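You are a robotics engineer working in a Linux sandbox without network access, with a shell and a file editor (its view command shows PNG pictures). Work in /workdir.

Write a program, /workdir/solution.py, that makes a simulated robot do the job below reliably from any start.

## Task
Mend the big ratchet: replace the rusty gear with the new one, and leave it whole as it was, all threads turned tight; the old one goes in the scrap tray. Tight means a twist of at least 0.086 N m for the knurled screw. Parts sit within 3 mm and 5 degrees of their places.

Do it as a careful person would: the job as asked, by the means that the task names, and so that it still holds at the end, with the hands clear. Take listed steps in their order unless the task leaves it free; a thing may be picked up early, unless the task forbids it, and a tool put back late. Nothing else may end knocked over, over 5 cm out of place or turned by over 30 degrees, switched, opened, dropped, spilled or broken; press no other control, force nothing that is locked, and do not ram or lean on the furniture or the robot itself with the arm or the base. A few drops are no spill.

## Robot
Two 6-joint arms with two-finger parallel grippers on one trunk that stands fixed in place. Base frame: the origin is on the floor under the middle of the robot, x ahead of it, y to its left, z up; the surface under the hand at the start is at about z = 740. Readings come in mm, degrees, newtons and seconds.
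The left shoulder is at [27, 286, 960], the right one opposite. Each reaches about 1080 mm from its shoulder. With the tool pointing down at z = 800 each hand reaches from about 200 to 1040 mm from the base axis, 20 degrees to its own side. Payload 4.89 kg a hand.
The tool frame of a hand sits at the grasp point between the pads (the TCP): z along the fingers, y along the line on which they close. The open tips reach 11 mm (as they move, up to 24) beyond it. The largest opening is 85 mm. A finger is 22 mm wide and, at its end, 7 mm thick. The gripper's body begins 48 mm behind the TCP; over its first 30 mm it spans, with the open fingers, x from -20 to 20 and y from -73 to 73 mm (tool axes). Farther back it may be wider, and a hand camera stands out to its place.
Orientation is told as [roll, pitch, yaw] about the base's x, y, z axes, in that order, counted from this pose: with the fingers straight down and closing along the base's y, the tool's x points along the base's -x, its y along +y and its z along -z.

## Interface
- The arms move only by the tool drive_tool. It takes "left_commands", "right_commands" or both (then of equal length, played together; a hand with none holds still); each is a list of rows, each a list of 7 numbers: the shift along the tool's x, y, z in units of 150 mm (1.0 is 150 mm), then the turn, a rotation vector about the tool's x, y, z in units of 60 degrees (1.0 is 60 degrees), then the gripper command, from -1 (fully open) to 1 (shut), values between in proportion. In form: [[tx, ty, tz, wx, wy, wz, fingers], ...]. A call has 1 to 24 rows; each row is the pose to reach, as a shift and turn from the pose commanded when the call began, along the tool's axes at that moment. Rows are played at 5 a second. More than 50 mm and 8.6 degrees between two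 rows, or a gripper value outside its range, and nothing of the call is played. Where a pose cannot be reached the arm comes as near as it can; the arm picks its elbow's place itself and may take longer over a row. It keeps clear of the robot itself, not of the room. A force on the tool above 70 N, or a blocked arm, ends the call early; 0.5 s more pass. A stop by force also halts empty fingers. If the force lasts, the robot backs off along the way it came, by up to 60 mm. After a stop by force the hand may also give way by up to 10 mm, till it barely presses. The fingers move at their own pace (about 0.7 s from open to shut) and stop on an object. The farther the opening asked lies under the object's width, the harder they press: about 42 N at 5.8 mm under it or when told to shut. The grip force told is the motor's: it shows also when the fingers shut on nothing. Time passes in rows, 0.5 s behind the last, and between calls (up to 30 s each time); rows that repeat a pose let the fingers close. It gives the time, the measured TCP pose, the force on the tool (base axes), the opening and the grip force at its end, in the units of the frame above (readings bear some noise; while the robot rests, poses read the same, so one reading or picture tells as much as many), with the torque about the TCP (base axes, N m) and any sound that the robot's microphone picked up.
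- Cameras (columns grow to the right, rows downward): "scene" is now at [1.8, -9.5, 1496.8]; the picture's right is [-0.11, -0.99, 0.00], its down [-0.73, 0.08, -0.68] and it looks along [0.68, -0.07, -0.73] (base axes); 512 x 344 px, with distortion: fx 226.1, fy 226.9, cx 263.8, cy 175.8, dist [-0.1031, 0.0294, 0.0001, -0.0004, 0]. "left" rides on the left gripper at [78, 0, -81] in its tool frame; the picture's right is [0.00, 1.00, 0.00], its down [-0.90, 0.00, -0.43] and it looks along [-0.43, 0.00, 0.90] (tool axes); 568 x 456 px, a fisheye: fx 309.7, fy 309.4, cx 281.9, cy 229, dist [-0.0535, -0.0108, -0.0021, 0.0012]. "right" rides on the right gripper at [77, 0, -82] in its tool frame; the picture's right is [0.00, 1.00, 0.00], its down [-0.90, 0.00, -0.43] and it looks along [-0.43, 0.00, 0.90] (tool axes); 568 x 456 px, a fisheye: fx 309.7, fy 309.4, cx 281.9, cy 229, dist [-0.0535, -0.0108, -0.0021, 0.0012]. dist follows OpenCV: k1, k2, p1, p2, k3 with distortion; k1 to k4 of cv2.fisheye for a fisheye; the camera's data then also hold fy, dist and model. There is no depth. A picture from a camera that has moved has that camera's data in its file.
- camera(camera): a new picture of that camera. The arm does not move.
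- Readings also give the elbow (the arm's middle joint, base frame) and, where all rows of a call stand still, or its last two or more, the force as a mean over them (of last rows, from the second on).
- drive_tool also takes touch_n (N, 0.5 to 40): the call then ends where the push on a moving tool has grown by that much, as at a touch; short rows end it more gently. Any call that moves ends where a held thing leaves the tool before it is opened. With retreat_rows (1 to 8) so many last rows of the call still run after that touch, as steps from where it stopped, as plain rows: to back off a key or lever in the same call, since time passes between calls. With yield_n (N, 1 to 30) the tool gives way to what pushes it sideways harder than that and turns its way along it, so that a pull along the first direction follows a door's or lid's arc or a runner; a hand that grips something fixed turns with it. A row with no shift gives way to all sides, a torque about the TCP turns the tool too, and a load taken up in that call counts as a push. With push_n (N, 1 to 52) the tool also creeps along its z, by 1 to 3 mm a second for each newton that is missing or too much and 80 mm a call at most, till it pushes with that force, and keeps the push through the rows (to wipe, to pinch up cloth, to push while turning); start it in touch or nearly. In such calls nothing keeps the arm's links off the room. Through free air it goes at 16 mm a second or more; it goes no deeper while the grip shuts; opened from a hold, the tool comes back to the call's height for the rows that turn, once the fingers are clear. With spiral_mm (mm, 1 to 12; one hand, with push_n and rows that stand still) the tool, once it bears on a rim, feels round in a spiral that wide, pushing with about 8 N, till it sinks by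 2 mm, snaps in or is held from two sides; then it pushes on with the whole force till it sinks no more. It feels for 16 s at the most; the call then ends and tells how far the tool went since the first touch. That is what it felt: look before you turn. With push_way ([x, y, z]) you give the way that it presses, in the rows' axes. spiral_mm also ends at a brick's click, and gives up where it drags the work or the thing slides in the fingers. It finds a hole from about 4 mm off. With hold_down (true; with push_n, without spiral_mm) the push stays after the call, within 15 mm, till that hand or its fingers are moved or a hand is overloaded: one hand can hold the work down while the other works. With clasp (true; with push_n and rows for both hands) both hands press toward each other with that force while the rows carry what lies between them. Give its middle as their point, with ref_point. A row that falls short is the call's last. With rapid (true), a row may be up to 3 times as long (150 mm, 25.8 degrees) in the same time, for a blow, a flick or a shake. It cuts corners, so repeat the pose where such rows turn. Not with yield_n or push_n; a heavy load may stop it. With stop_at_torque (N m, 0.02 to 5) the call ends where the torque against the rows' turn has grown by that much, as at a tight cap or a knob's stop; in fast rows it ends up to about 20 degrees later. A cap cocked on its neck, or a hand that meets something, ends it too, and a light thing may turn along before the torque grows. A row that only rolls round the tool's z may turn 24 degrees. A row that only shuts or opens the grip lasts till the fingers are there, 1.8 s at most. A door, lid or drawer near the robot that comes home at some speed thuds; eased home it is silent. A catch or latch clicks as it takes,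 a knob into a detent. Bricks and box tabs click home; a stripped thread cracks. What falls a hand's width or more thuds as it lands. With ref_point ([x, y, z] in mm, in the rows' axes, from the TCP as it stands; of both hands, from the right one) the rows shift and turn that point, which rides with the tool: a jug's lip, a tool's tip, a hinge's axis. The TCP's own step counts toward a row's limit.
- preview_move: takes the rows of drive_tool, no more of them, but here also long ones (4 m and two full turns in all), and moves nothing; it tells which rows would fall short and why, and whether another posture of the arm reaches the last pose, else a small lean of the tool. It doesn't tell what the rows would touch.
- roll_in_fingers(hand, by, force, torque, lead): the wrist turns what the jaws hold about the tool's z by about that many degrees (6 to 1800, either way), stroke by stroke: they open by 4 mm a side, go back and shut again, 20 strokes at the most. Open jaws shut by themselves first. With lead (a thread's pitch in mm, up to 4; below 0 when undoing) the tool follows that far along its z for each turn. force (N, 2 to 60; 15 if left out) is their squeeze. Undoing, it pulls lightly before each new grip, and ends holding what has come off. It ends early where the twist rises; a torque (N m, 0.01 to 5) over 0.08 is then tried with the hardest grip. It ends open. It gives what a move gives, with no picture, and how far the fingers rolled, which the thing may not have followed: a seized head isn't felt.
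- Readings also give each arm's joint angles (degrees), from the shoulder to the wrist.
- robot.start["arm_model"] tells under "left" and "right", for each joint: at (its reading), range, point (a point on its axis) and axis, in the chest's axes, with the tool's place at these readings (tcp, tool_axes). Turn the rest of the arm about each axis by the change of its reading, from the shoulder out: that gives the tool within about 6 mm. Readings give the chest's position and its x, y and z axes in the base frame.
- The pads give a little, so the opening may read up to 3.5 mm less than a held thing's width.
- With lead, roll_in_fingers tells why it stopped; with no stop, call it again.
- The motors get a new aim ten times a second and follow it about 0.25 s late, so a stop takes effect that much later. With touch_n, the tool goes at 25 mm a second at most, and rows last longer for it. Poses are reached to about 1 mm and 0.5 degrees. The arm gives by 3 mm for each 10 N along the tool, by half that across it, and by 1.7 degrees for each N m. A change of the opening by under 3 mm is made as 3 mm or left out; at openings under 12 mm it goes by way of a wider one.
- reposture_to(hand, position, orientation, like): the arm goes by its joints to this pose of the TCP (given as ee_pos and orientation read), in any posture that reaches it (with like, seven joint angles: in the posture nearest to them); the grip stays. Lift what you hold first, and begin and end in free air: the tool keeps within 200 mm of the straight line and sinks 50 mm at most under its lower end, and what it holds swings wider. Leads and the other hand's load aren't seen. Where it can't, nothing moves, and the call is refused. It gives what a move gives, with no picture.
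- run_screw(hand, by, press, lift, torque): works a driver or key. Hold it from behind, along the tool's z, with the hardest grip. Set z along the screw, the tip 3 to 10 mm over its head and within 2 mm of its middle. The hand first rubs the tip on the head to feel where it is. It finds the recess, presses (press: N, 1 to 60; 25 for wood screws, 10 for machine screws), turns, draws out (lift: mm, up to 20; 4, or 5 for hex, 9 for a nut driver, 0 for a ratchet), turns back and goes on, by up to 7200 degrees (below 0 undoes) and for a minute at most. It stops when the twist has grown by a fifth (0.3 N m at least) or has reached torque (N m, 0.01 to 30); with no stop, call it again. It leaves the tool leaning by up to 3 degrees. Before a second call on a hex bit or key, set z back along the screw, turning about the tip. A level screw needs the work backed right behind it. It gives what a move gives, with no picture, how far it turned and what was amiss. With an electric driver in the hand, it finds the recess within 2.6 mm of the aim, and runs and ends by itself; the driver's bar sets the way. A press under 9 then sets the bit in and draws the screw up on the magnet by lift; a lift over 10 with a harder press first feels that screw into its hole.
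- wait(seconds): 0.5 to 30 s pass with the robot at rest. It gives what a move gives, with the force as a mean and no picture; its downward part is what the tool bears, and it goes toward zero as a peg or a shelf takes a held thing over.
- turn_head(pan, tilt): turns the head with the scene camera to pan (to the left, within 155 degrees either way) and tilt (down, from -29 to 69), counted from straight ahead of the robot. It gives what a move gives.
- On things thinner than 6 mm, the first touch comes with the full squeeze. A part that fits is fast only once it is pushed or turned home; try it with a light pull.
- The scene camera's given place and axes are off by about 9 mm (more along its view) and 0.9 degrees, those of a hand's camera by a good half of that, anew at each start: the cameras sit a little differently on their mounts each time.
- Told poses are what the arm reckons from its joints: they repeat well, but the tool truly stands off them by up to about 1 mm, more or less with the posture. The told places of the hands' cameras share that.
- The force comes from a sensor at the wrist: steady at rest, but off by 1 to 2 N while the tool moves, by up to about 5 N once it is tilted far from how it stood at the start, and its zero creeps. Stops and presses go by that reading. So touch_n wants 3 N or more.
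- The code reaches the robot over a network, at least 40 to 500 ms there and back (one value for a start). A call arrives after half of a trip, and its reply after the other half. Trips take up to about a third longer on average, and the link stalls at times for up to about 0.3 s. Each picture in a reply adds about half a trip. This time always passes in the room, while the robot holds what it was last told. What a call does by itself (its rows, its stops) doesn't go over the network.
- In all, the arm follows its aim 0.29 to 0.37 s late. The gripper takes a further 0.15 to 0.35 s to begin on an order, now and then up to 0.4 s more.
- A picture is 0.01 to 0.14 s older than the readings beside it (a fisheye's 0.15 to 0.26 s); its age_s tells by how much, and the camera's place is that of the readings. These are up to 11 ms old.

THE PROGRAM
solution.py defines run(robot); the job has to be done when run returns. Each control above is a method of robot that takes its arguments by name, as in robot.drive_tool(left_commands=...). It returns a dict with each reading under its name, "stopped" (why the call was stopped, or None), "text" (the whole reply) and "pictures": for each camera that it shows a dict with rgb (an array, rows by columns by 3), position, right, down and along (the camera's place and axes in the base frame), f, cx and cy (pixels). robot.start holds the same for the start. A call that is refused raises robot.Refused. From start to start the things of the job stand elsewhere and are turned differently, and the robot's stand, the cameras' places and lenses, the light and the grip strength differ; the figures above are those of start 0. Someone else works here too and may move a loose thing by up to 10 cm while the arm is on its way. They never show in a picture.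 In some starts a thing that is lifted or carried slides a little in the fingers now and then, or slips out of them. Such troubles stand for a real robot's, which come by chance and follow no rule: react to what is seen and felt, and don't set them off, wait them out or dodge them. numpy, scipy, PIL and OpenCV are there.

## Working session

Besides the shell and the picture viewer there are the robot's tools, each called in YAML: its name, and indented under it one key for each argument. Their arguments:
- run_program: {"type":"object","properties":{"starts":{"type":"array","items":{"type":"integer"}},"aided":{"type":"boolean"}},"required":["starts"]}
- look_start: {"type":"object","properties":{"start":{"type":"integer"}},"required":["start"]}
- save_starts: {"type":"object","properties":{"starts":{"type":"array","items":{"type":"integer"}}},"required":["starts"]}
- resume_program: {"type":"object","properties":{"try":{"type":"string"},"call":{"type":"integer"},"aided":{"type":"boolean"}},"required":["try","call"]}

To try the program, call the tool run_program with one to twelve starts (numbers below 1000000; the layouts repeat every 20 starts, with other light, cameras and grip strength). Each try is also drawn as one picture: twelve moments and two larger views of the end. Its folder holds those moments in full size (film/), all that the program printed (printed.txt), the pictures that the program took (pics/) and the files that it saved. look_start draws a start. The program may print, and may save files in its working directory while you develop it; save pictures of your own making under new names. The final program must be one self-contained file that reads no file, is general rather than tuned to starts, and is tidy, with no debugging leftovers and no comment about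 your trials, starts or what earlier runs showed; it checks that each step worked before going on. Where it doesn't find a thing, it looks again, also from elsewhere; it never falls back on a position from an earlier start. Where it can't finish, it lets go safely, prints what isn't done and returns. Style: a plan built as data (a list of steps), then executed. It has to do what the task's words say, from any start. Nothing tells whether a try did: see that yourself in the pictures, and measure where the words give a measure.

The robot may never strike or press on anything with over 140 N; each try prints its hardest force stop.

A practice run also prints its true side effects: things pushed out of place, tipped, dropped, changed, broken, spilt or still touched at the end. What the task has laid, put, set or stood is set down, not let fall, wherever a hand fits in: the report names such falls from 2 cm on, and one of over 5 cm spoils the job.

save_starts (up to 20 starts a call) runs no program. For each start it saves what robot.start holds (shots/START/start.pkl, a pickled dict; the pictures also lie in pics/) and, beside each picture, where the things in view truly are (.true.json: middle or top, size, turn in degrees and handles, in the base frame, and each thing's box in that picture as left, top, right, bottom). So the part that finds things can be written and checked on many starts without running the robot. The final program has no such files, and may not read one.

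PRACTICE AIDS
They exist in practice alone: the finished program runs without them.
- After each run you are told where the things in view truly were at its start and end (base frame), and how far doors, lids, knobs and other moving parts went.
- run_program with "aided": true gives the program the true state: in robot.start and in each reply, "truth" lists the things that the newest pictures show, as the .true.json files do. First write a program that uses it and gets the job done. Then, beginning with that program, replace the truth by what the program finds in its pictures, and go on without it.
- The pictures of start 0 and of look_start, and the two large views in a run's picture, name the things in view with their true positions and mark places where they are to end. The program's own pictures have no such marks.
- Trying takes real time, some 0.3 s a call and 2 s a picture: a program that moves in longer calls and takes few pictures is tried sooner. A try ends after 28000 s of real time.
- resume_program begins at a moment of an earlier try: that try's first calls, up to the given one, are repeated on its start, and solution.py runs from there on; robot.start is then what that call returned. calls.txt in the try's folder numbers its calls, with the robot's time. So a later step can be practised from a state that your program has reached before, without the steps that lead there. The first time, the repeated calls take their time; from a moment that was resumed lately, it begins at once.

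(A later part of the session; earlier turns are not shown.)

```bash
cd /workdir; cat src/p1*.py src/p2*.py src/p3*.py
```

```text
"""Mend the big ratchet: exchange its rusty gear for the new one and close it again.

Lengths are in mm and angles in degrees, in the robot's base frame. The job is the
list PLAN at the end of this file; every step looks, acts and checks its own result.
"""
import contextlib
from collections import namedtuple

import cv2
import numpy as np
from scipy import ndimage, optimize
from scipy.spatial.transform import Rotation

# The parts' dimensions. Heights of fixed things count from the table.
TABLE = 740.0
BODY_TOP = TABLE + 50.0
GEAR_SEAT = TABLE + 23.0
THREADS = {"inner": 53.0, "outer": 90.0}     # from the gear's axis toward the handle
POST = 165.0                                 # from there to the post that holds the handle
PLATE, BOSS_WIDTH = 5.0, 38.6                # the cover's thickness, and the width of its collar
HEAD, HEAD_WIDTH = 14.0, 16.7                # a knurled screw
PITCH, THREAD_DEPTH = 1.0, 5.5
GEAR_HEIGHT, SQUARE = 63.0, 19.0
BLOCK_TOP, BLOCK_HOLE = TABLE + 20.0, 22.0   # the screw block; its holes lie this far from its middle
GEAR_BLOCK_LIFT = 8.0                        # a gear in the gear block stands this much higher
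TRAY_FLOOR, TRAY_RIM = TABLE + 4.0, TABLE + 32.0

UP = np.array([0.0, 0.0, 1.0])
FINGERS_DOWN = np.diag([-1.0, 1.0, -1.0])

# Where a thing is: z is the height of a gear's square's top, of a screw's top, or of a flat thing's underside.
# A flat thing's tilt is a complex number: how far it dips along its own x, and along its own y.
Pose = namedtuple("Pose", "xy yaw z score tilt", defaults=(0.0, 1.0, 0.0))
# How a fallen part lies: its thickest place, the bearing toward its top end, and its lean from upright.
Lie = namedtuple("Lie", Pose._fields)
# A round part: its cylinders (from, to, radius) counted from its thickest place, its material, its greatest lean.
Part = namedtuple("Part", "name shape material steepest")


class Trouble(Exception):
    """A step could not be done."""


def heading(yaw):
    return np.array([np.cos(np.radians(yaw)), np.sin(np.radians(yaw))])


def bearing(vector):
    return float(np.degrees(np.arctan2(vector[1], vector[0])))


def wrap(angle, period=360.0):
    return (angle + period / 2) % period - period / 2


def point(xy, z):
    return np.array([xy[0], xy[1], z], float)


def distance(a, b):
    return float(np.linalg.norm(np.subtract(a[:2], b[:2])))


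def ramp(value, low, high):
    return np.clip((value - low) / (high - low), 0.0, 1.0)


def attitude(yaw=0.0, pitch=0.0, roll=0.0):
    return Rotation.from_euler("xyz", [roll, pitch, yaw], degrees=True).as_matrix() @ FINGERS_DOWN


def tip_reach(opening):
    """How far the finger tips stand beyond the TCP at this opening."""
    return float(np.interp(opening, [0, 17, 30, 45, 60, 85], [23.4, 23.6, 23.0, 21.1, 18.3, 10.4]))


# ---------------------------------------------------------------------------- pictures

def blur(image, pixels):
    return cv2.GaussianBlur(image.astype(np.float32), (0, 0), pixels)


class View:
    """A hand camera's picture, with the geometry to relate its pixels to the room."""

    def __init__(self, picture, mount, tcp, axes, opening):
        self.rgb = picture["rgb"]
        left, _, right = np.linalg.svd(np.array([picture[k] for k in ("right", "down", "along")], float).T)
        self.told_axes, self.told_place = left @ right, np.array(picture["position"], float)
        self.focal = np.array([picture["f"], picture["fy"]], float)
        self.centre = np.array([picture["cx"], picture["cy"]], float)
        self.lens = np.array(picture["dist"], float)
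        self.tcp, self.tool_axes, self.opening = tcp, axes, opening
        self.set_mount(mount)
        self.smooth = blur(self.rgb, 0.7)
        self.clear = self._clear_of_hand()
        blueness = self.smooth[..., 2] - self.smooth[..., 0]
        self.table_colour = np.median(self.smooth[blueness >= np.percentile(blueness[self.clear], 65)], axis=0)

    def set_mount(self, mount):
        """Correct the told camera pose by a shift and a turn along the camera's own axes."""
        self.place = self.told_place + self.told_axes @ mount[:3]
        self.axes = self.told_axes @ Rotation.from_rotvec(mount[3:], degrees=True).as_matrix()
        return self

    def project(self, points):
        q = (np.asarray(points, float) - self.place) @ self.axes
        radius = np.maximum(np.hypot(q[..., 0], q[..., 1]), 1e-9)
        angle = np.minimum(np.arctan2(radius, q[..., 2]), 1.45)
        bent = angle * np.polyval([*self.lens[::-1], 1.0], angle ** 2)
        return q[..., :2] * (bent / radius)[..., None] * self.focal + self.centre

    def on_level(self, pixel, z):
        """The point at height z that shows at this pixel."""
        m = (np.asarray(pixel, float) - self.centre) / self.focal
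        angle = bent = max(np.linalg.norm(m), 1e-9)
        for _ in range(15):
            angle = bent / np.polyval([*self.lens[::-1], 1.0], angle ** 2)
        ray = self.axes @ np.append(m * np.sin(angle) / bent, np.cos(angle))
        return (self.place + ray * (z - self.place[2]) / ray[2])[:2]

    def _clear_of_hand(self):
        rows, cols = np.indices(self.rgb.shape[:2])
        off_axis = np.hypot((cols - self.centre[0]) / self.focal[0], (rows - self.centre[1]) / self.focal[1])
        clear = (off_axis < 0.86).astype(np.uint8)
        half, tip = self.opening / 2, tip_reach(self.opening)
        boxes = [(13, half - 1.5, half + 15, -20, tip + 2), (21, half - 1.5, half + 32, -45, tip - 36),
                 (21, half + 10, 75, -70, tip - 45), (38, 0, 45, -110, -52)]
        for wide, y0, y1, z0, z1 in boxes:
            for side in (-1, 1):
                corners = np.array([(x, side * y, z) for x in (-wide, wide)
                                    for y in np.linspace(y0, y1, 3) for z in np.linspace(z0, z1, 3)])
                pixels = self.project(self.tcp + corners @ self.tool_axes.T)
                cv2.fillConvexPoly(clear, cv2.convexHull(pixels.round().astype(np.int32)), 0)
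        return clear.astype(bool)

    def sample(self, points, layers=None):
        """The colours (or other layers) at these points of the room, and whether each point is in clear view."""
        at = np.moveaxis(self.project(points).astype(np.float32), -1, 0)[::-1]
        values = [ndimage.map_coordinates(layer, at, order=1, mode="nearest")
                  for layer in layers or np.moveaxis(self.smooth, -1, 0)]
        return np.stack(values, -1), ndimage.map_coordinates(self.clear, at, order=0, mode="constant")

    def tones(self, colours):
        """Lightness, redness and yellowness, as log ratios to the table's colour."""
        q = np.log((colours + 4) / (self.table_colour + 4))
        return q.mean(-1), q[..., 0] - q[..., 1], q[..., 1] - q[..., 2]

    def likeness(self, material):
        """For each pixel, from 0 to 1, how much it looks like the material; 0.5 where the hand hides it."""
        light, red, yellow = self.tones(self.smooth)
        return np.where(self.clear, material(light, blur(red, 1.0), blur(yellow, 1.0)), 0.5)

    def edginess(self):
        """For each pixel, from 0 to 1, how sharply the colour changes there."""
        shade = np.sqrt(self.smooth / self.table_colour)
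        slope = np.sqrt((cv2.Sobel(shade, -1, 1, 0) ** 2 + cv2.Sobel(shade, -1, 0, 1) ** 2).mean(-1))
        return slope / (slope + 0.24) * self.clear


class Map:
    """A square piece of a picture, redrawn as a plan at one height and sorted by material."""

    def __init__(self, view, centre, z, half, step):
        line = np.arange(-half, half + step / 2, step)
        self.xy = np.stack(np.meshgrid(centre[0] + line, centre[1] + line, indexing="ij"), -1)
        self.points, self.step, self.view = np.dstack([self.xy, np.full(self.xy.shape[:2], z)]), step, view
        colours, self.seen = view.sample(self.points)
        self.light, red, yellow = view.tones(colours)
        self.tray = self.seen & (yellow > 1.0) & (red < 0.75)
        self.warm = self.seen & (red > 0.23) & (red < 0.7) & (yellow > 0.29) & (yellow < 1.3)     # wood or brass
        self.black = self.seen & (self.light < -1.45) & (yellow < 0.5)
        self.table = self.seen & (red + yellow < 0.14) & (self.light > -1.3) & (self.light < 0.38)

    def like(self, material):
        return self.view.sample(self.points, [self.view.likeness(material)])[0][..., 0] * self.seen

    def share(self, mask, inner, outer):
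        """For each cell, the mask's mean over a ring round it."""
        cells = int(outer / self.step)
        apart = np.hypot(*np.mgrid[-cells:cells + 1, -cells:cells + 1]) * self.step
        ring = ((apart >= inner) & (apart < outer)).astype(np.float32)
        return cv2.filter2D(mask.astype(np.float32), -1, ring / ring.sum())

    def blobs(self, mask, least, most, clean=3.0):
        """The mask's patches with an area within bounds, largest first, each as its points."""
        kernel = cv2.getStructuringElement(cv2.MORPH_ELLIPSE, (int(clean / self.step) | 1,) * 2)
        labels, count = ndimage.label(cv2.morphologyEx(mask.astype(np.uint8), cv2.MORPH_OPEN, kernel))
        areas = np.bincount(labels.ravel()) * self.step ** 2
        return [self.xy[labels == k] for k in np.argsort(-areas) if k and least <= areas[k] <= most]


# An outline is an array of edge points in a thing's own frame: x, y, the edge's normal,
# its height, and its height where the camera sees the wall below it instead.

def circle(x, radius, z, foot=None, start=0.0, end=360.0):
    count = max(int(np.radians(end - start) * radius / 2.0), 12)
    angles = np.radians(start + (np.arange(count) + 0.5) * (end - start) / count)
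    return np.array([(x + radius * np.cos(a), radius * np.sin(a), np.cos(a), np.sin(a), z,
                      z if foot is None else foot) for a in angles])


def rectangle(length, width, z, spacing=2.0):
    rows = []
    for side in (-1, 1):
        rows += [(x, side * width / 2, 0, side, z, z) for x in np.linspace(-1, 1, int(length / spacing)) * (length / 2 - 2)]
        rows += [(side * length / 2, y, side, 0, z, z) for y in np.linspace(-1, 1, int(width / spacing)) * (width / 2 - 2)]
    return np.array(rows)


def teardrop(z, foot):
    big, small, span = 30.0, 14.0, THREADS["outer"]
    angle = np.degrees(np.arccos((big - small) / span))
    parts = [circle(0, big, z, foot, angle, 360 - angle), circle(span, small, z, foot, -angle, angle)]
    for normal in (heading(angle), heading(-angle)):
        ends = big * normal, np.array([span, 0]) + small * normal
        parts.append([(*xy, *normal, z, foot) for xy in np.linspace(*ends, 40)])
    return np.vstack(parts)


def edge_scores(view, outline, poses, width, dark):
    """How well the outline lies on edges of the picture for each pose (x, y, yaw, z), from 0 to 1."""
    turn = np.exp(1j * np.radians(poses[:, 2:3]))
    places = (outline[:, 0] + 1j * outline[:, 1]) * turn + poses[:, :1] + 1j * poses[:, 1:2]
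    normals = (outline[:, 2] + 1j * outline[:, 3]) * turn
    facing = ((complex(*view.place[:2]) - places) * normals.conj()).real > 0
    heights = np.where(facing, outline[:, 5], outline[:, 4]) + poses[:, 3:]
    (outer, seen), (inner, also) = (view.sample(np.stack([p.real, p.imag, heights], -1))
                                    for p in (places + width * normals, places - width * normals))
    step = (outer - inner) / view.table_colour
    if dark:
        strength = np.maximum(step.mean(-1), 0) * (inner.mean(-1) < 0.45 * view.table_colour.mean())
    else:
        strength = np.sqrt((step ** 2).mean(-1) + 4 * step.var(-1))
    return (strength / (strength + 0.2) * seen * also).mean(-1)


def fit_outline(views, outline, guess, reach, turn, rise=0.0, dark=False):
    """The pose, within these bounds of the guess, at which the outline fits the pictures best."""
    best = np.array([*guess.xy, guess.yaw, guess.z], float)
    lever = np.radians(np.hypot(outline[:, 0], outline[:, 1]).max())
    bounds, step = np.array([reach, reach, turn * lever, rise]), float(np.clip(reach / 5, 0.6, 2.0))
    while step > 0.05:
        steps = step * np.array([1.0, 1.0, 1.0, 1.5])
        grid = np.meshgrid(*(np.arange(-n, n + 1) for n in np.round(bounds / steps)))
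        poses = best + np.stack(grid, -1).reshape(-1, 4) * steps / (1, 1, lever, 1)
        points = outline[::max(len(outline) // 38, 1)] if len(poses) > 2000 else outline
        scores = np.concatenate([np.mean([edge_scores(view, points, poses[k:k + 2000], max(step, 0.7), dark)
                                          for view in views], axis=0) for k in range(0, len(poses), 2000)])
        best, bounds, step = poses[scores.argmax()], steps * (bounds > 0), step / 2
    return Pose(best[:2], float(best[2]), float(best[3]), float(scores.max()))


def fit_in_space(views, outline, guess, reach, turn, rise, levels, dark=False):
    """Fit the height too; if it comes out near one of the levels at which the thing can rest, take that."""
    fit = fit_outline(views, outline, guess, reach, turn, rise, dark)
    for level in levels:
        if abs(level - fit.z) < 3.5:
            return fit_outline(views, outline, fit._replace(z=level), 2.4, 2.0, dark=dark)
    return fit


def rims(shape, poses):
    """For each pose (place and axis) and each cylinder of the shape, points round the cylinder's two ends."""
    across = np.cross(poses[:, 3:], (0.6, 0.48, 0.64))
    across /= np.linalg.norm(across, axis=1, keepdims=True)
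    frames = np.stack([across, np.cross(poses[:, 3:], across), poses[:, 3:]], axis=1)
    own = [[(*1.02 * radius * heading(angle), end) for end in ends for angle in range(0, 360, 30)] for *ends, radius in shape]
    return poses[:, None, None, :3] + np.einsum("cpk,nkj->ncpj", own, frames)


def silhouette_scorer(view, material, centre, half):
    """A function that tells how well the part, in poses near this centre, stands out in the picture."""
    size, scale = 130, 65 * np.linalg.norm(centre - view.place) / (half * view.focal[0])
    corner = size / 2 - scale * view.project(centre)
    like, edges = (cv2.warpAffine(blur(layer, 0.4 / scale), np.column_stack([scale * np.eye(2), corner]), (size, size))
                   for layer in (view.likeness(material), view.edginess()))
    wide, narrow = (cv2.getStructuringElement(cv2.MORPH_ELLIPSE, (n, n)) for n in (7, 3))

    def score(cylinders):
        inside = np.zeros((size, size), np.uint8)
        for pixels in cylinders:
            cv2.fillConvexPoly(inside, cv2.convexHull(pixels), 1, shift=4)
        around, border = cv2.dilate(inside, wide) - inside, inside - cv2.erode(inside, narrow)
        return cv2.mean(like, inside)[0] - cv2.mean(like, around)[0] + 1.2 * cv2.mean(edges, border)[0]

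    return lambda points: [score(c) for c in (16 * (scale * view.project(points) + corner)).astype(np.int32)]


def girth(part):
    return 2 * max(radius for _, _, radius in part.shape)


def anneal(marks_of, guesses, bounds, strides):
    """The best six figures and their mark: guesses are bettered by ever smaller random steps, the worse ones dropped."""
    chance = np.random.default_rng(0)
    trials = guesses[:, None] + chance.uniform(-1, 1, (len(guesses), 60, 6)) * bounds
    for spread, count in zip(np.geomspace(1.0, 0.05, 17), np.geomspace(40, 2, 17).astype(int)):
        marks = marks_of(trials.reshape(-1, 6)).reshape(len(trials), -1)
        best = trials[np.arange(len(trials)), marks.argmax(1)][np.argsort(-marks.max(1))[:count]]
        steps = chance.normal(size=(count, 600 // count, 6)) * chance.uniform(0.3, 1.2, (count, 600 // count, 1))
        steps[:, 0] = 0
        trials = best[:, None] + spread * steps * strides
    return best[0], marks.max()


def tipped(places, heights, tilt):
    """Places (as complex numbers) and heights in a thing's own frame, once it leans by this tilt."""
    way, (cos, sin) = np.exp(1j * np.angle(tilt)), heading(np.abs(tilt))
    downhill = (places * way.conj()).real
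    return places + way * (downhill * (cos - 1) + heights * sin), heights * cos - downhill * sin


def fit_tilted(views, outline, material, guess, reach):
    """The pose of a flat thing that may lean any way."""
    own, heights = np.tile(outline[::5, 0] + 1j * outline[::5, 1], 2), outline[::5, 4:].T.ravel()
    middle = point(guess.xy + own.real.mean() * heading(guess.yaw), guess.z)
    scorers = [silhouette_scorer(view, material, middle, 0.6 * np.ptp(own.real) + reach + 10) for view in views]

    def marks_of(poses):
        x, y, yaw, z, lengthwise, sideways = poses.T[..., None, None]
        places, rises = tipped(own, heights, lengthwise + 1j * sideways)
        places = places * np.exp(1j * np.radians(yaw)) + x + 1j * y
        return np.mean([scorer(np.stack([places.real, places.imag, rises + z], -1)) for scorer in scorers], axis=0)

    guesses = np.tile([*guess.xy, guess.yaw, guess.z, guess.tilt.real, guess.tilt.imag], (48, 1))
    pose, score = anneal(marks_of, guesses, (reach, reach, reach, 35, 22, 22), (4, 4, 4, 7, 7, 9))
    return Pose(pose[:2], wrap(pose[2]), pose[3], score, complex(*pose[4:]))


def fit_part(views, part, xy):
    """How the round part lies near xy."""
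    length, reach, centre = part.shape[-1][1] - part.shape[0][0], girth(part) / 2 + 2, point(xy, TABLE + 42)
    scorers = [silhouette_scorer(view, part.material, centre, 0.8 * length + reach + 8) for view in views]

    def marks_of(poses):
        poses[:, 3:] /= np.linalg.norm(poses[:, 3:], axis=1, keepdims=True)
        points = rims(part.shape, poses)
        sunk, too_steep = np.maximum(TABLE - points[..., 2].min((1, 2)), 0), poses[:, 5] < heading(part.steepest)[0]
        return np.mean([scorer(points) for scorer in scorers], axis=0) - 0.02 * sunk - too_steep

    guesses = np.hstack([np.tile(centre, (48, 1)), np.random.default_rng(1).normal(size=(48, 3))])
    pose, score = anneal(marks_of, guesses, (reach, reach, 36, 0, 0, 0), np.repeat([length / 12, 0.25], 3))
    return Lie(pose[:2], bearing(pose[3:]), pose[2], score, np.degrees(np.arccos(pose[5])))


def hole_centre(view, xy, z, radius):
    """The middle of the dark hole near xy, or None if there is no hole of about this radius."""
    for _ in range(4):
        plan = Map(view, xy, z, radius + 3.5, 0.2)
        apart = np.linalg.norm(plan.xy - xy, axis=-1)
        shade = np.exp(plan.light)
        around = np.median(shade[(apart > radius + 1.5) & (apart < radius + 3.5)])
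        weight = np.clip((0.85 - shade / around) / 0.3, 0, 1) * (apart < radius + 1.5)
        size = np.sqrt(weight.sum() / np.pi) * plan.step
        if size < 0.4 * radius:
            return None
        xy = np.tensordot(weight, plan.xy, 2) / weight.sum()
    return xy if 0.7 * radius < size < 1.3 * radius and plan.seen[apart < radius].all() else None


def fit_mount(sights, marks, unknowns=()):
    """The camera's mount that best explains the sights: pictures, and the pixels at which they show marks(*unknowns)."""
    def misfit(x):
        return np.concatenate([((view.set_mount(x[:6]).project(marks(*x[6:])) - pixels) / 0.3).ravel()
                               for view, pixels in sights] + [x[:3] / 5.0, x[3:6] / 0.5])

    fit = optimize.least_squares(misfit, [*np.zeros(6), *unknowns])
    if np.abs(fit.fun).max() > 8:
        raise Trouble("the camera's sights do not agree")
    return fit.x[:6]


# ---------------------------------------------------------------------------- finding things

def rust(light, red, yellow):
    """Rust is redder than the tray, in the tray's deep shade too."""
    return ramp(red, 0.45, 0.75) * ramp(yellow - 1.4 * red, 0.1, -0.2) * ramp(red - yellow + 0.7 * light, -1.4, -1.2)


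def brass(light, red, yellow):
    """Brass is yellower than the wood; in deep shade the two look alike."""
    yellower = ramp((yellow - 1.3 * red - 0.07) * np.maximum(light + 2.6, 0), -0.1, 0.08)
    return yellower * ramp(yellow, 0.22, 0.42) * ramp(yellow, 1.3, 1.0) * ramp(red, 0.75, 0.6)


def steel(light, red, yellow):
    """Steel is grey; where it mirrors the blue table, its teeth show it."""
    shade = np.exp(light / 2)
    teeth = blur(cv2.medianBlur(np.abs(shade - blur(shade, 2.0)).astype(np.float32), 5), 1.5)
    grey = ramp(red + yellow, 0.06, 0.2) * ramp(light, -2.0, -1.4)
    return np.maximum(grey, ramp(teeth, 0.012, 0.03)) * ramp(red + yellow, 0.75, 0.55)


def black(light, red, yellow):
    """The cover is a dark, neutral grey; shadows on the table are bluer, those on the wood yellower."""
    return ramp(light, -0.9, -1.2) * ramp(red, 0.08, 0.18) * ramp(red, 0.46, 0.36) * ramp(yellow, 0.4, 0.28)


GEAR_SHAPE = ((-20.0, -17.0, 12.0), (-17.0, 6.5, 20.3), (6.5, 22.0, 13.5), (22.0, 43.0, 11.0))
OLD_GEAR, NEW_GEAR = Part("the rusty gear", GEAR_SHAPE, rust, 125), Part("the new gear", GEAR_SHAPE, steel, 125)
SCREW = Part("a fallen screw", ((-20.0, -9.0, 2.5), (-9.0, -5.0, 5.0), (-5.0, 5.0, HEAD_WIDTH / 2)), brass, 180)

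CHAMFER = 0.8
COVER_OUTLINE = teardrop(PLATE, 0.0)
BLOCK_OUTLINE = rectangle(84.0, 40.0, 0.0)
SQUARE_OUTLINE = rectangle(SQUARE, SQUARE, -CHAMFER, 1.0)
RATCHET_OUTLINE = ((-36, -20, 0, 104, 540), (0, 32, 42, 26, 20))     # half its width along its length, with a margin
HEAD_OUTLINE = circle(0.0, HEAD_WIDTH / 2, -CHAMFER)


def whole_map(view, z):
    return Map(view, view.on_level(view.centre, z), z, 1.2 * (view.place[2] - z), 2.0)


def extent(patch):
    """A patch's middle, the bearing of its long side, its length and its width."""
    middle, (length, width), yaw = cv2.minAreaRect(patch.astype(np.float32))
    return np.array(middle), yaw + 90 * (width > length), max(length, width), min(length, width)


def best_of(fits, least):
    return max((fit for fit in fits if fit and fit.score >= least), key=lambda fit: fit.score, default=None)


def spots_of(part, view, ratchet=None, z=TABLE + 25):
    """Places where something of the part's size and material stands out, the likeliest first.

    Steel and brass are not looked for on the leaflet behind the ratchet, nor steel on the ratchet itself.
    """
    plan, radius = whole_map(view, z), 0.43 * girth(part)
    like = plan.like(part.material)
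    if part.material is not rust:
        above = view.place + (plan.points - view.place) * (view.place[2] - BODY_TOP + 12) / (view.place[2] - z)
        along, across = ((above[..., :2] - ratchet.xy) @ heading(ratchet.yaw + turn) for turn in (0, 90))
        own = np.abs(across) < np.interp(along, *RATCHET_OUTLINE, left=0, right=0)
        like[(own & (part.material is steel)) | (plan.xy[..., 0] > ratchet.xy[0] + 80)] = 0
    score = plan.share(like, 0, radius) - plan.share(like, 1.6 * radius, 2.3 * radius)
    peaks = (score == ndimage.maximum_filter(score, int(4 * radius / plan.step))) & (score > 0.4)
    return [Pose(xy, 0.0, z) for xy in plan.xy[peaks][np.argsort(-score[peaks])]]


def find_ratchet(view):
    """The closed ratchet: the rusty square with the black cover round it."""
    fits = []
    for spot in spots_of(OLD_GEAR, view, z=BODY_TOP + 15)[:2]:
        tail = Map(view, spot.xy, BODY_TOP + PLATE, 90, 2.0)
        if tail.black.any():
            guess = Pose(spot.xy, bearing(tail.xy[tail.black].mean(0) - spot.xy), BODY_TOP)
            guess = fit_outline([view], COVER_OUTLINE, guess, 18, 22, dark=True)
            fits.append(fit_outline([view], COVER_OUTLINE, guess, 6, 6, 15, dark=True)._replace(z=BODY_TOP))
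    return best_of(fits, 0.3)


def find_cover(view):
    """The cover, however it lies."""
    plan, fits = whole_map(view, BODY_TOP), []
    for patch in plan.blobs(ndimage.binary_fill_holes(plan.like(black) > 0.5), 2000, 10000, clean=7)[:2]:
        for yaw in extent(patch)[1] + np.array([0, 180]):
            guess = Pose(patch.mean(0) - 26 * heading(yaw), yaw, BODY_TOP - 10)
            fits.append(fit_tilted([view], COVER_OUTLINE, black, guess, 16))
    return best_of(fits, 1.2)


def fit_cover(views, guess):
    """The cover's pose near the guess; where it lies about flat, its edges give that more finely."""
    tilted = best_of([fit_tilted(views, COVER_OUTLINE, black, guess, 10)], 1.2)
    flat = fit_in_space(views, COVER_OUTLINE, tilted or guess, 5, 3, 15, (TABLE, BODY_TOP), dark=True)
    return flat if flat.score > 0.42 or (tilted and abs(tilted.tilt) < 6) else tilted


def find_block(view):
    """The wooden block that has two holes for the screws."""
    plan, fits = whole_map(view, BLOCK_TOP), []
    for patch in plan.blobs(ndimage.binary_fill_holes(plan.warm), 2300, 6500, clean=7):
        middle, yaw, length, width = extent(patch)
        if 68 < length < 120 and 30 < width < 0.7 * length:
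            fits.append(fit_outline([view], BLOCK_OUTLINE, Pose(middle, wrap(yaw + 90, 180) - 90, BLOCK_TOP), 10, 8))
    return best_of(fits, 0.28)


def block_holes(x, y, yaw):
    return [point((x, y) + side * BLOCK_HOLE * heading(yaw), BLOCK_TOP) for side in (-1, 1)]


def find_tray(view):
    """The yellow tray, if all of it is in view."""
    plan = whole_map(view, TRAY_RIM)
    for patch in plan.blobs(ndimage.binary_fill_holes(ndimage.binary_closing(plan.tray, iterations=2)), 9000, 26000):
        middle, yaw, length, width = extent(patch)
        if 125 < length < 175 and 108 < width < 155:
            return Pose(middle, yaw, TRAY_FLOOR)
    return None


def find_head(view, xy, z):
    """A screw's head near xy whose top is at about this height."""
    head = best_of([fit_outline([view], HEAD_OUTLINE, Pose(xy, 0.0, z), 3.0, 0.0)], 0.34)
    return head if head and Map(view, head.xy, z, 4, 1.0).warm.mean() > 0.6 else None
```

```bash
cd /workdir; cat src/p4*.py src/p5*.py src/p6*.py
```

```text
# ---------------------------------------------------------------------------- moving an arm

TRAVEL = TABLE + 135.0        # a TCP this high clears everything on the table
SURVEY = TABLE + 260.0
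OPEN, SHUT = 85.0, 0.0
STROKE = (-120.0, 162.0)      # the yaws between which the wrist turns
TOUCH = 5.0


class Slipped(Trouble):
    """The thing in the fingers has left them."""


class OutOfReach(Trouble):
    """The arm does not get to where it was sent."""


def line(start, end, step):
    """The poses, one a row, that lead straight from start to end."""
    way = end - start
    length, tilt, turn = np.linalg.norm(way[:3]), np.linalg.norm(way[4:]), np.linalg.norm(way[3:])
    rows = min(turn / 8.0, max(turn / 23.7, length / 0.4, tilt / 0.2))     # a pure roll may go faster
    count = int(np.ceil(max(rows, length / step)))
    return [start + way * k / count for k in range(1, count + 1)]


class Arm:
    """One arm. Each move is reckoned from the measured pose, so that errors never add up."""

    def __init__(self, robot, side):
        self.robot, self.side, self.sign = robot, side, 1 if side == "left" else -1
        self.shoulder, self.rest = (27.0, 286.0 * self.sign), point((520.0, 430.0 * self.sign), SURVEY)
        self.mount = np.zeros(6)
        self.grip, self.lean, self.load, self.taken_at = OPEN, 0.0, None, None
        self._note(robot.start)

    def _note(self, reply):
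        read = lambda name: reply[f"{self.side}_{name}"]
        self.pos = np.array(read("ee_pos"), float)
        self.roll, self.pitch, self.yaw = read("orientation")
        self.axes = attitude(self.yaw, self.pitch, self.roll)
        self.twist, self.opening, self.stopped = read("ft_torque")[2], read("opening"), reply["stopped"]

    def _play(self, poses, **options):
        """Play poses (x, y, z, yaw, pitch, roll); tell whether a stop asked for in the options came."""
        rows, last = [], np.zeros(3)
        for pose in poses:
            turn = Rotation.from_matrix(self.axes.T @ attitude(*pose[3:])).as_rotvec(degrees=True)
            if np.linalg.norm(turn - last) > 180:
                turn *= 1 - 360 / np.linalg.norm(turn)
            last = turn
            rows.append([*map(float, self.axes.T @ (pose[:3] - self.pos) / 150), *map(float, turn / 60),
                         1 - 2 * self.grip / OPEN])
        try:
            self._note(self.robot.drive_tool(**{f"{self.side}_commands": rows}, **options))
        except self.robot.Refused as refusal:
            raise Trouble(f"a move was refused: {refusal}") from refusal
        if self.load and self.opening < self.load - 6:
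            self.load = None
            raise Slipped("it slipped out of the fingers")
        if self.stopped and not options:
            raise Trouble(self.stopped)
        return bool(self.stopped)

    @property
    def pose(self):
        return np.array([*self.pos, self.yaw, self.pitch, self.roll])

    def move(self, place=None, yaw=None, lean=None, step=40.0, via=(), **options):
        """Go straight, or through the points in `via`, by `step` a row; place, yaw and lean stay unless given."""
        self.lean = self.lean if lean is None else lean
        way = np.array([*(self.pos if place is None else place), self.yaw if yaw is None else yaw, self.lean, 0]) - self.pose
        # The arm takes whole millimetres along the tool's axes, and half degrees.
        goal = self.pose + [*self.axes @ np.round(self.axes.T @ way[:3]), *np.round(way[3:] * 2) / 2]
        poses, start = [], self.pose
        for corner in via:
            end = np.append(corner, (goal if distance(corner, start) > 12 else start)[3:])
            poses, start = poses + line(start, end, step) + [end], end
        poses += line(start, goal, step)
        return any(self._play(poses[k:k + 24], **options) for k in range(0, len(poses), 24))

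    def rise(self, z):
        if self.pos[2] < z - 3:
            self.move(point(self.pos, z), step=15 if self.load else 35)

    def travel(self, place, yaw=0.0, lean=0.0, over=TRAVEL, via=(), within=8.0):
        """Go up until everything is cleared, across, and down again."""
        corners = [point(xy, over) for xy in via]
        if distance(self.pos, place) > 12:
            corners = [point(self.pos, over)] * int(self.pos[2] < over - 3) + corners
            corners += [point(place, over)] * int(place[2] < over - 3)
        self.move(place, yaw, lean, 30 if self.load else 45, corners)
        if np.linalg.norm(self.pos - place) > within:
            raise OutOfReach(f"the {self.side} arm does not reach {np.round(place)}")

        if opening != self.grip:
            self.grip, self.load = opening, None
            self._play([self.pose])

    def take(self, width, widest=None):
        """Shut the fingers, and make sure that something of this width is between them."""
        fits = lambda: width - 3.5 < self.opening < (widest or width) + 2.5
        self.set_grip(SHUT)
        if not fits():
            self._play([self.pose] * 3)
        if not fits():
            raise Trouble(f"the fingers closed to {self.opening} mm where {width} mm were due")
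        self.load, self.taken_at = width, self.pose

    def lift(self):
        """Raise the load a little, unless something holds it down."""
        if self.move(self.pos + 10 * UP, step=3.4, touch_n=TOUCH + 7):
            raise Trouble("something holds it down")

    def reach_down(self, xy, z, yaw, early=3.0):
        """Bring the open fingers down round a thing; they may touch down only so much early."""
        self.move(point(xy, self.pos[2] - 5), yaw)
        if self.move(point(xy, z), yaw, step=5.0, touch_n=TOUCH + 3):
            if self.pos[2] > z + early:
                raise Trouble("the fingers met something on their way down")
            z = self.pos[2] + 1
        self.move(point(xy, z), yaw)

    def set_in(self, xy, z, yaw, feel=0.0):
        """Lower the load by touch to its seat, due at z; if it meets the seat's rim, feel this far for the way in."""
        if not self.move(point(xy, z - 10), yaw, step=2.5, via=[point(xy, self.pos[2] - 1)], touch_n=TOUCH):
            raise Trouble("nothing was met where the seat should be")
        if feel and self.pos[2] > z + 2:
            self._play([self.pose] * 3, push_n=6.0, push_way=[*map(float, -self.axes[2])], spiral_mm=feel)
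        if self.pos[2] > z + 9:
            raise Trouble("something is in the way of the seat")

    def let_go(self):
        """Put back whatever is still held, and lift the open hand clear."""
        if self.load and np.linalg.norm(self.pos - self.taken_at[:3]) > 8:
            x, y, z, yaw, lean, _ = self.taken_at
            with contextlib.suppress(Trouble):
                self.travel(point((x, y), z + 40), yaw, lean, over=TRAVEL + 20)
                self.set_in((x, y), z, yaw, feel=3.0)
        if self.grip == SHUT:
            self.set_grip(min(self.opening + 12, OPEN))
        self.rise(TRAVEL)

    def look(self):
        self._note(self.robot.wait(seconds=0.5))
        picture = self.robot.camera(camera=self.side)["pictures"][self.side]
        return View(picture, self.mount, self.pos, self.axes, self.opening)

    def peer(self, xy, z=TRAVEL):
        """Take a picture from almost straight above xy, with the fingers out of the way."""
        pitch = np.clip((815 - distance(xy, self.shoulder) - 0.7 * (z - TRAVEL)) / 5, 0.0, 15.0)   # less at full stretch
        self.travel(point(xy + np.array([35.0, 0.0]), z), lean=pitch, within=40.0)
        return self.look()


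# ---------------------------------------------------------------------------- looking for things

LOOKOUTS = [(590, 60), (690, 10), (690, 240), (500, 250), (500, -130), (690, -170)]   # y toward the arm's own side
SEATED_GEAR_TOP = GEAR_SEAT + GEAR_HEIGHT
GEAR_TOPS = (TABLE + GEAR_HEIGHT, TABLE + GEAR_BLOCK_LIFT + GEAR_HEIGHT)
HEAD_TOP = BODY_TOP + PLATE + HEAD


class Job:
    """The two arms, and where things were last seen."""

    def __init__(self, robot):
        self.left, self.right = Arm(robot, "left"), Arm(robot, "right")
        self.ratchet = self.cover = self.tray = self.block = None
        self.old_gear, self.new_gear = [], []

    def thread(self, name):
        return self.ratchet.xy + THREADS[name] * heading(self.ratchet.yaw)

    @property
    def yaw(self):
        """The hand's yaw at which the fingers close along the ratchet."""
        return wrap(self.ratchet.yaw + 90, 180)


def survey(arm, xy):
    arm.travel(point(xy, SURVEY), lean=8.0, within=80.0)
    return arm.look()


def search(arm, name, spots, inspect, hints=()):
    """Find a thing: first at the hinted places, then at those spotted from one lookout after another."""
    def places():
        yield from hints
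        for x, y in LOOKOUTS:
            yield from spots(survey(arm, (x, y * arm.sign)))

    done = []
    for place in filter(None, places()):
        if all(distance(place.xy, xy) > 10 for xy in done):
            with contextlib.suppress(OutOfReach):
                found = inspect(place)
                if found:
                    return found
            done.append(place.xy)
    raise Trouble(f"{name} is nowhere to be seen")


def look_at(arm, name, find, height, hint):
    """Find a thing and look at it from straight above; give its pose and the picture that shows it."""
    def inspect(spot):
        view = arm.peer(spot.xy, height)
        thing = find(view)
        if thing and distance(thing.xy, spot.xy) > 25:
            view = arm.peer(thing.xy, height)
            thing = find(view)
        return thing and (thing, view)

    return search(arm, name, lambda view: [find(view)], inspect, [hint])


def look_at_block(job):
    job.block, view = look_at(job.right, "the screw block", find_block, TRAVEL, job.block)
    return view


def look_at_tray(job):
    job.tray, view = look_at(job.left, "the scrap tray", find_tray, TRAVEL + 65, job.tray)
    return view


def inspect_part(job, arm, part, spot):
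    """Measure a part near this spot from three sides: the Pose of a gear that stands well, else its Lie."""
    arm.rise(TRAVEL)
    arm.set_grip(OPEN)
    views = [arm.peer(spot.xy, TRAVEL + 10)]
    nearby = [near.xy for near in spots_of(part, views[0], job.ratchet) if distance(near.xy, spot.xy) < 30]
    if part is SCREW and not nearby:
        return None
    xy = min(nearby, key=lambda near: distance(near, spot.xy), default=spot.xy)
    for yaw in (-50.0, 50.0):
        arm.travel(point(xy, TRAVEL - 15), yaw, over=TRAVEL - 15)
        views.append(arm.look())
    if part is SCREW:
        return best_of([fit_part(views, part, xy)], 1.02)
    levels, plain = ([SEATED_GEAR_TOP], 0.4) if distance(xy, job.ratchet.xy) < 20 else (GEAR_TOPS, 0.5)
    square = fit_in_space(views[1:], SQUARE_OUTLINE, Pose(xy, 0.0, SEATED_GEAR_TOP - 12), 10, 45, 18, levels)
    rusty = views[0].sample(point(square.xy, square.z)[None], [views[0].likeness(rust)])[0].item() > 0.4
    stands = square.z in levels and rusty == (part is OLD_GEAR)
    if stands and square.score > plain:
        return square
    lie = best_of([fit_part(views, part, xy)], 1.0)
    return square if stands and lie and lie.tilt < 15 and distance(lie.xy, square.xy) < 8 else lie


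def look_for(job, arm, part, hints=(), others=()):
    """Find and measure a part that is none of the others."""
    def inspect(spot):
        found = inspect_part(job, arm, part, spot)
        return found if found and all(distance(found.xy, other.xy) > 10 for other in others) else None

    return search(arm, part.name, lambda view: spots_of(part, view, job.ratchet), inspect, hints)


def inspect_cover(job, spot):
    """Measure, from two heights, the cover that lies at or near this spot."""
    arm = job.right
    arm.rise(TRAVEL)
    arm.set_grip(OPEN)
    views = [arm.peer(spot.xy + THREADS["inner"] * heading(spot.yaw))]
    cover = best_of([fit_outline(views, COVER_OUTLINE, spot, 10, 20, dark=True)], 0.45) or find_cover(views[0])
    if not cover:
        return None
    middle = cover.xy + THREADS["inner"] * heading(cover.yaw)
    arm.travel(point(middle, max(cover.z, BODY_TOP) + 70), wrap(cover.yaw + 90, 180), over=TRAVEL - 15)
    views.append(arm.look())
    return fit_cover(views, cover)


def look_at_cover(job):
    job.cover = search(job.right, "the cover", lambda view: [find_cover(view)],
                       lambda spot: inspect_cover(job, spot), [job.cover])
    return job.cover


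# ---------------------------------------------------------------------------- parts that have fallen

LAID = -90.0        # the bearing of a lying part's top end at which the leaning hand gets at it
BITE = 6.0          # how far past a part's axis the finger tips go
ROUNDS = 8


def axis_of(lie):
    return point(np.sin(np.radians(lie.tilt)) * heading(lie.yaw), np.cos(np.radians(lie.tilt)))


def surface_of(part, lie):
    return rims(part.shape, np.array([[*lie.xy, lie.z, *axis_of(lie)]])).reshape(-1, 3)


def clearing(job, lie):
    """The nearest place to a fallen part that is bare enough for the hand to lean both ways."""
    plan = whole_map(survey(job.right, (480.0, job.ratchet.xy[1] - 60)), TABLE)
    bare = ndimage.binary_closing(plan.table, iterations=2) | (np.linalg.norm(plan.xy - lie.xy, axis=-1) < 60)
    free = ndimage.minimum_filter(bare, (int(110 / plan.step), int(300 / plan.step)), mode="constant")
    places = plan.xy[free & (plan.xy[..., 0] > 380) & (plan.xy[..., 0] < job.ratchet.xy[0] - 120)]
    if not len(places):
        raise Trouble("there is no bare place on the table")
    return places[np.linalg.norm(places - lie.xy, axis=1).argmin()]


def pick_up(arm, part, lie, pitch=0.0):
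    """Take a fallen part across its axis or, where the fingers find no room, with the pads' edge or another way round.

    Give the part's thickest place in the tool's frame.
    """
    origin, surface = point(lie.xy, lie.z), surface_of(part, lie)
    hold = origin + (20.0 if part is not SCREW and lie.tilt < 60 else 0.0) * axis_of(lie)     # a steep gear by its hub
    ways = [(wrap(lie.yaw + turn, 180), 0.0, shift) for shift in (0, 8, -8) for turn in (0, 90, 40, -40)]
    ways += [(0.0, -35.0, 0)] * (part is SCREW)
    for yaw, lean, shift in [(lie.yaw, pitch, 0)] if pitch else ways:
        axes = attitude(yaw, lean)
        across = (surface[(surface - hold) @ axes[:, 2] < BITE] - hold) @ axes[:, 1]
        tips = hold + axes @ (shift, (across.min() + across.max()) / 2, BITE)
        tips[2] = max(tips[2], TABLE + 1.5 + 11 * abs(np.sin(np.radians(lean))))
        tcp = tips - tip_reach(np.ptp(across)) * axes[:, 2]
        try:
            arm.set_grip(min(np.ptp(across) + 13, OPEN))
            arm.travel(point(tcp, TRAVEL), yaw, lean)
            growth = (tip_reach(np.ptp(across)) - tip_reach(arm.grip)) * -axes[2, 2]     # the tips sink as they close
            arm.reach_down(tcp[:2], tcp[2] - growth, yaw)
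            arm.move(arm.pos + growth * UP)
            arm.take(min(girth(part), SQUARE), np.ptp(across) + 2)
            held = (origin - arm.pos) @ arm.axes
            arm.lift()
            return held
        except Trouble:
            arm.let_go()
    raise Trouble(f"{part.name} cannot be taken where it lies")


def put_down(arm, part, held, place, tilt, yaw, pitch=0.0, feel=0.0):
    """Set the held part down with its lowest point at this place; it then leans by `tilt`."""
    height = -surface_of(part, Lie((0, 0), 0.0, 0.0, 1.0, tilt))[:, 2].min()
    tcp = place + height * UP - attitude(yaw, pitch) @ held
    arm.travel(tcp + 30 * UP, yaw, pitch, over=TRAVEL + 20)
    arm.set_in(tcp[:2], tcp[2], yaw, feel)
    arm.set_grip(min(arm.opening + 12, OPEN))
    arm.rise(TRAVEL)


def right_part(job, part, lie):
    """Bring a fallen part a step nearer to standing; give the spot where it then is.

    A lying part is first laid out on a bare place. From there the hand takes it leaning one way
    and stands it up leaning the other way: a gear on that place, a screw in the screw block.
    """
    arm, lie = job.right, lie._replace(yaw=LAID) if lie.tilt > 150 else lie
    place, steep = point(clearing(job, lie), TABLE), lie.tilt < 35
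    if not steep and (distance(place, lie.xy) > 25 or abs(wrap(lie.yaw - LAID)) > 25):
        held = pick_up(arm, part, lie)
        put_down(arm, part, held, place, lie.tilt, np.clip(wrap(LAID + arm.yaw - lie.yaw), *STROKE), arm.lean)
        return Pose(place[:2], 0.0)
    into_block = part is SCREW and lie.tilt < 125
    if into_block:
        place = next(hole for hole, head in block_contents(job) if not head) - 8 * UP
    held = pick_up(arm, part, lie, 0.0 if steep else min(0.6 * lie.tilt, 62.0))
    upright = arm.lean - lie.tilt * np.cos(np.radians(arm.yaw - lie.yaw))
    pitch = max(upright, -42.0)
    put_down(arm, part, held, place, pitch - upright, 0.0 if into_block else LAID, pitch, 5.0 * into_block)
    return Pose(place[:2], 0.0)


def block_contents(job):
    """For each hole of the screw block: its place, and the head of the screw that stands in it, if any."""
    view = look_at_block(job)
    return [(hole, find_head(view, hole[:2], BLOCK_TOP + HEAD)) for hole in block_holes(*job.block.xy, job.block.yaw)]


def holes_of(cover):
    """The places of the two screws' heads, if they stand in this cover."""
    places, heights = tipped(np.array(list(THREADS.values())), PLATE + HEAD + 2, cover.tilt)
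    return {name: Pose(cover.xy + place.real * heading(cover.yaw) + place.imag * heading(cover.yaw + 90), 0.0, cover.z + z)
            for name, place, z in zip(THREADS, places, heights)}


def heads_in_cover(job):
    """For each hole of the cover, the head of the screw that stands in it, if any."""
    holes = holes_of(job.cover)
    job.right.rise(TRAVEL)
    job.right.set_grip(OPEN)
    view = job.right.peer(np.mean([hole.xy for hole in holes.values()], axis=0))
    return {name: find_head(view, hole.xy, hole.z) for name, hole in holes.items()}


def gather_screws(job):
    """Stand every screw that has left its hole in the screw block."""
    heads = heads_in_cover(job)
    standing = [head for head in heads.values() if head]
    hints = [hole for name, hole in holes_of(job.cover).items() if not heads[name]]
    for _ in range(ROUNDS):
        parked = [head for _, head in block_contents(job) if head] if len(standing) < len(THREADS) else []
        if len(standing + parked) >= len(THREADS):
            return
        hints.insert(0, right_part(job, SCREW, look_for(job, job.right, SCREW, hints, standing + parked)))
    raise Trouble("a fallen screw does not come to stand")


def standing_new_gear(job):
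    """Find the new gear, and stand it up if it has fallen over."""
    for _ in range(ROUNDS):
        gear = look_for(job, job.right, NEW_GEAR, job.new_gear)
        if isinstance(gear, Pose):
            return gear
        job.new_gear = [right_part(job, NEW_GEAR, gear)]
    raise Trouble("the new gear does not come to stand")
```

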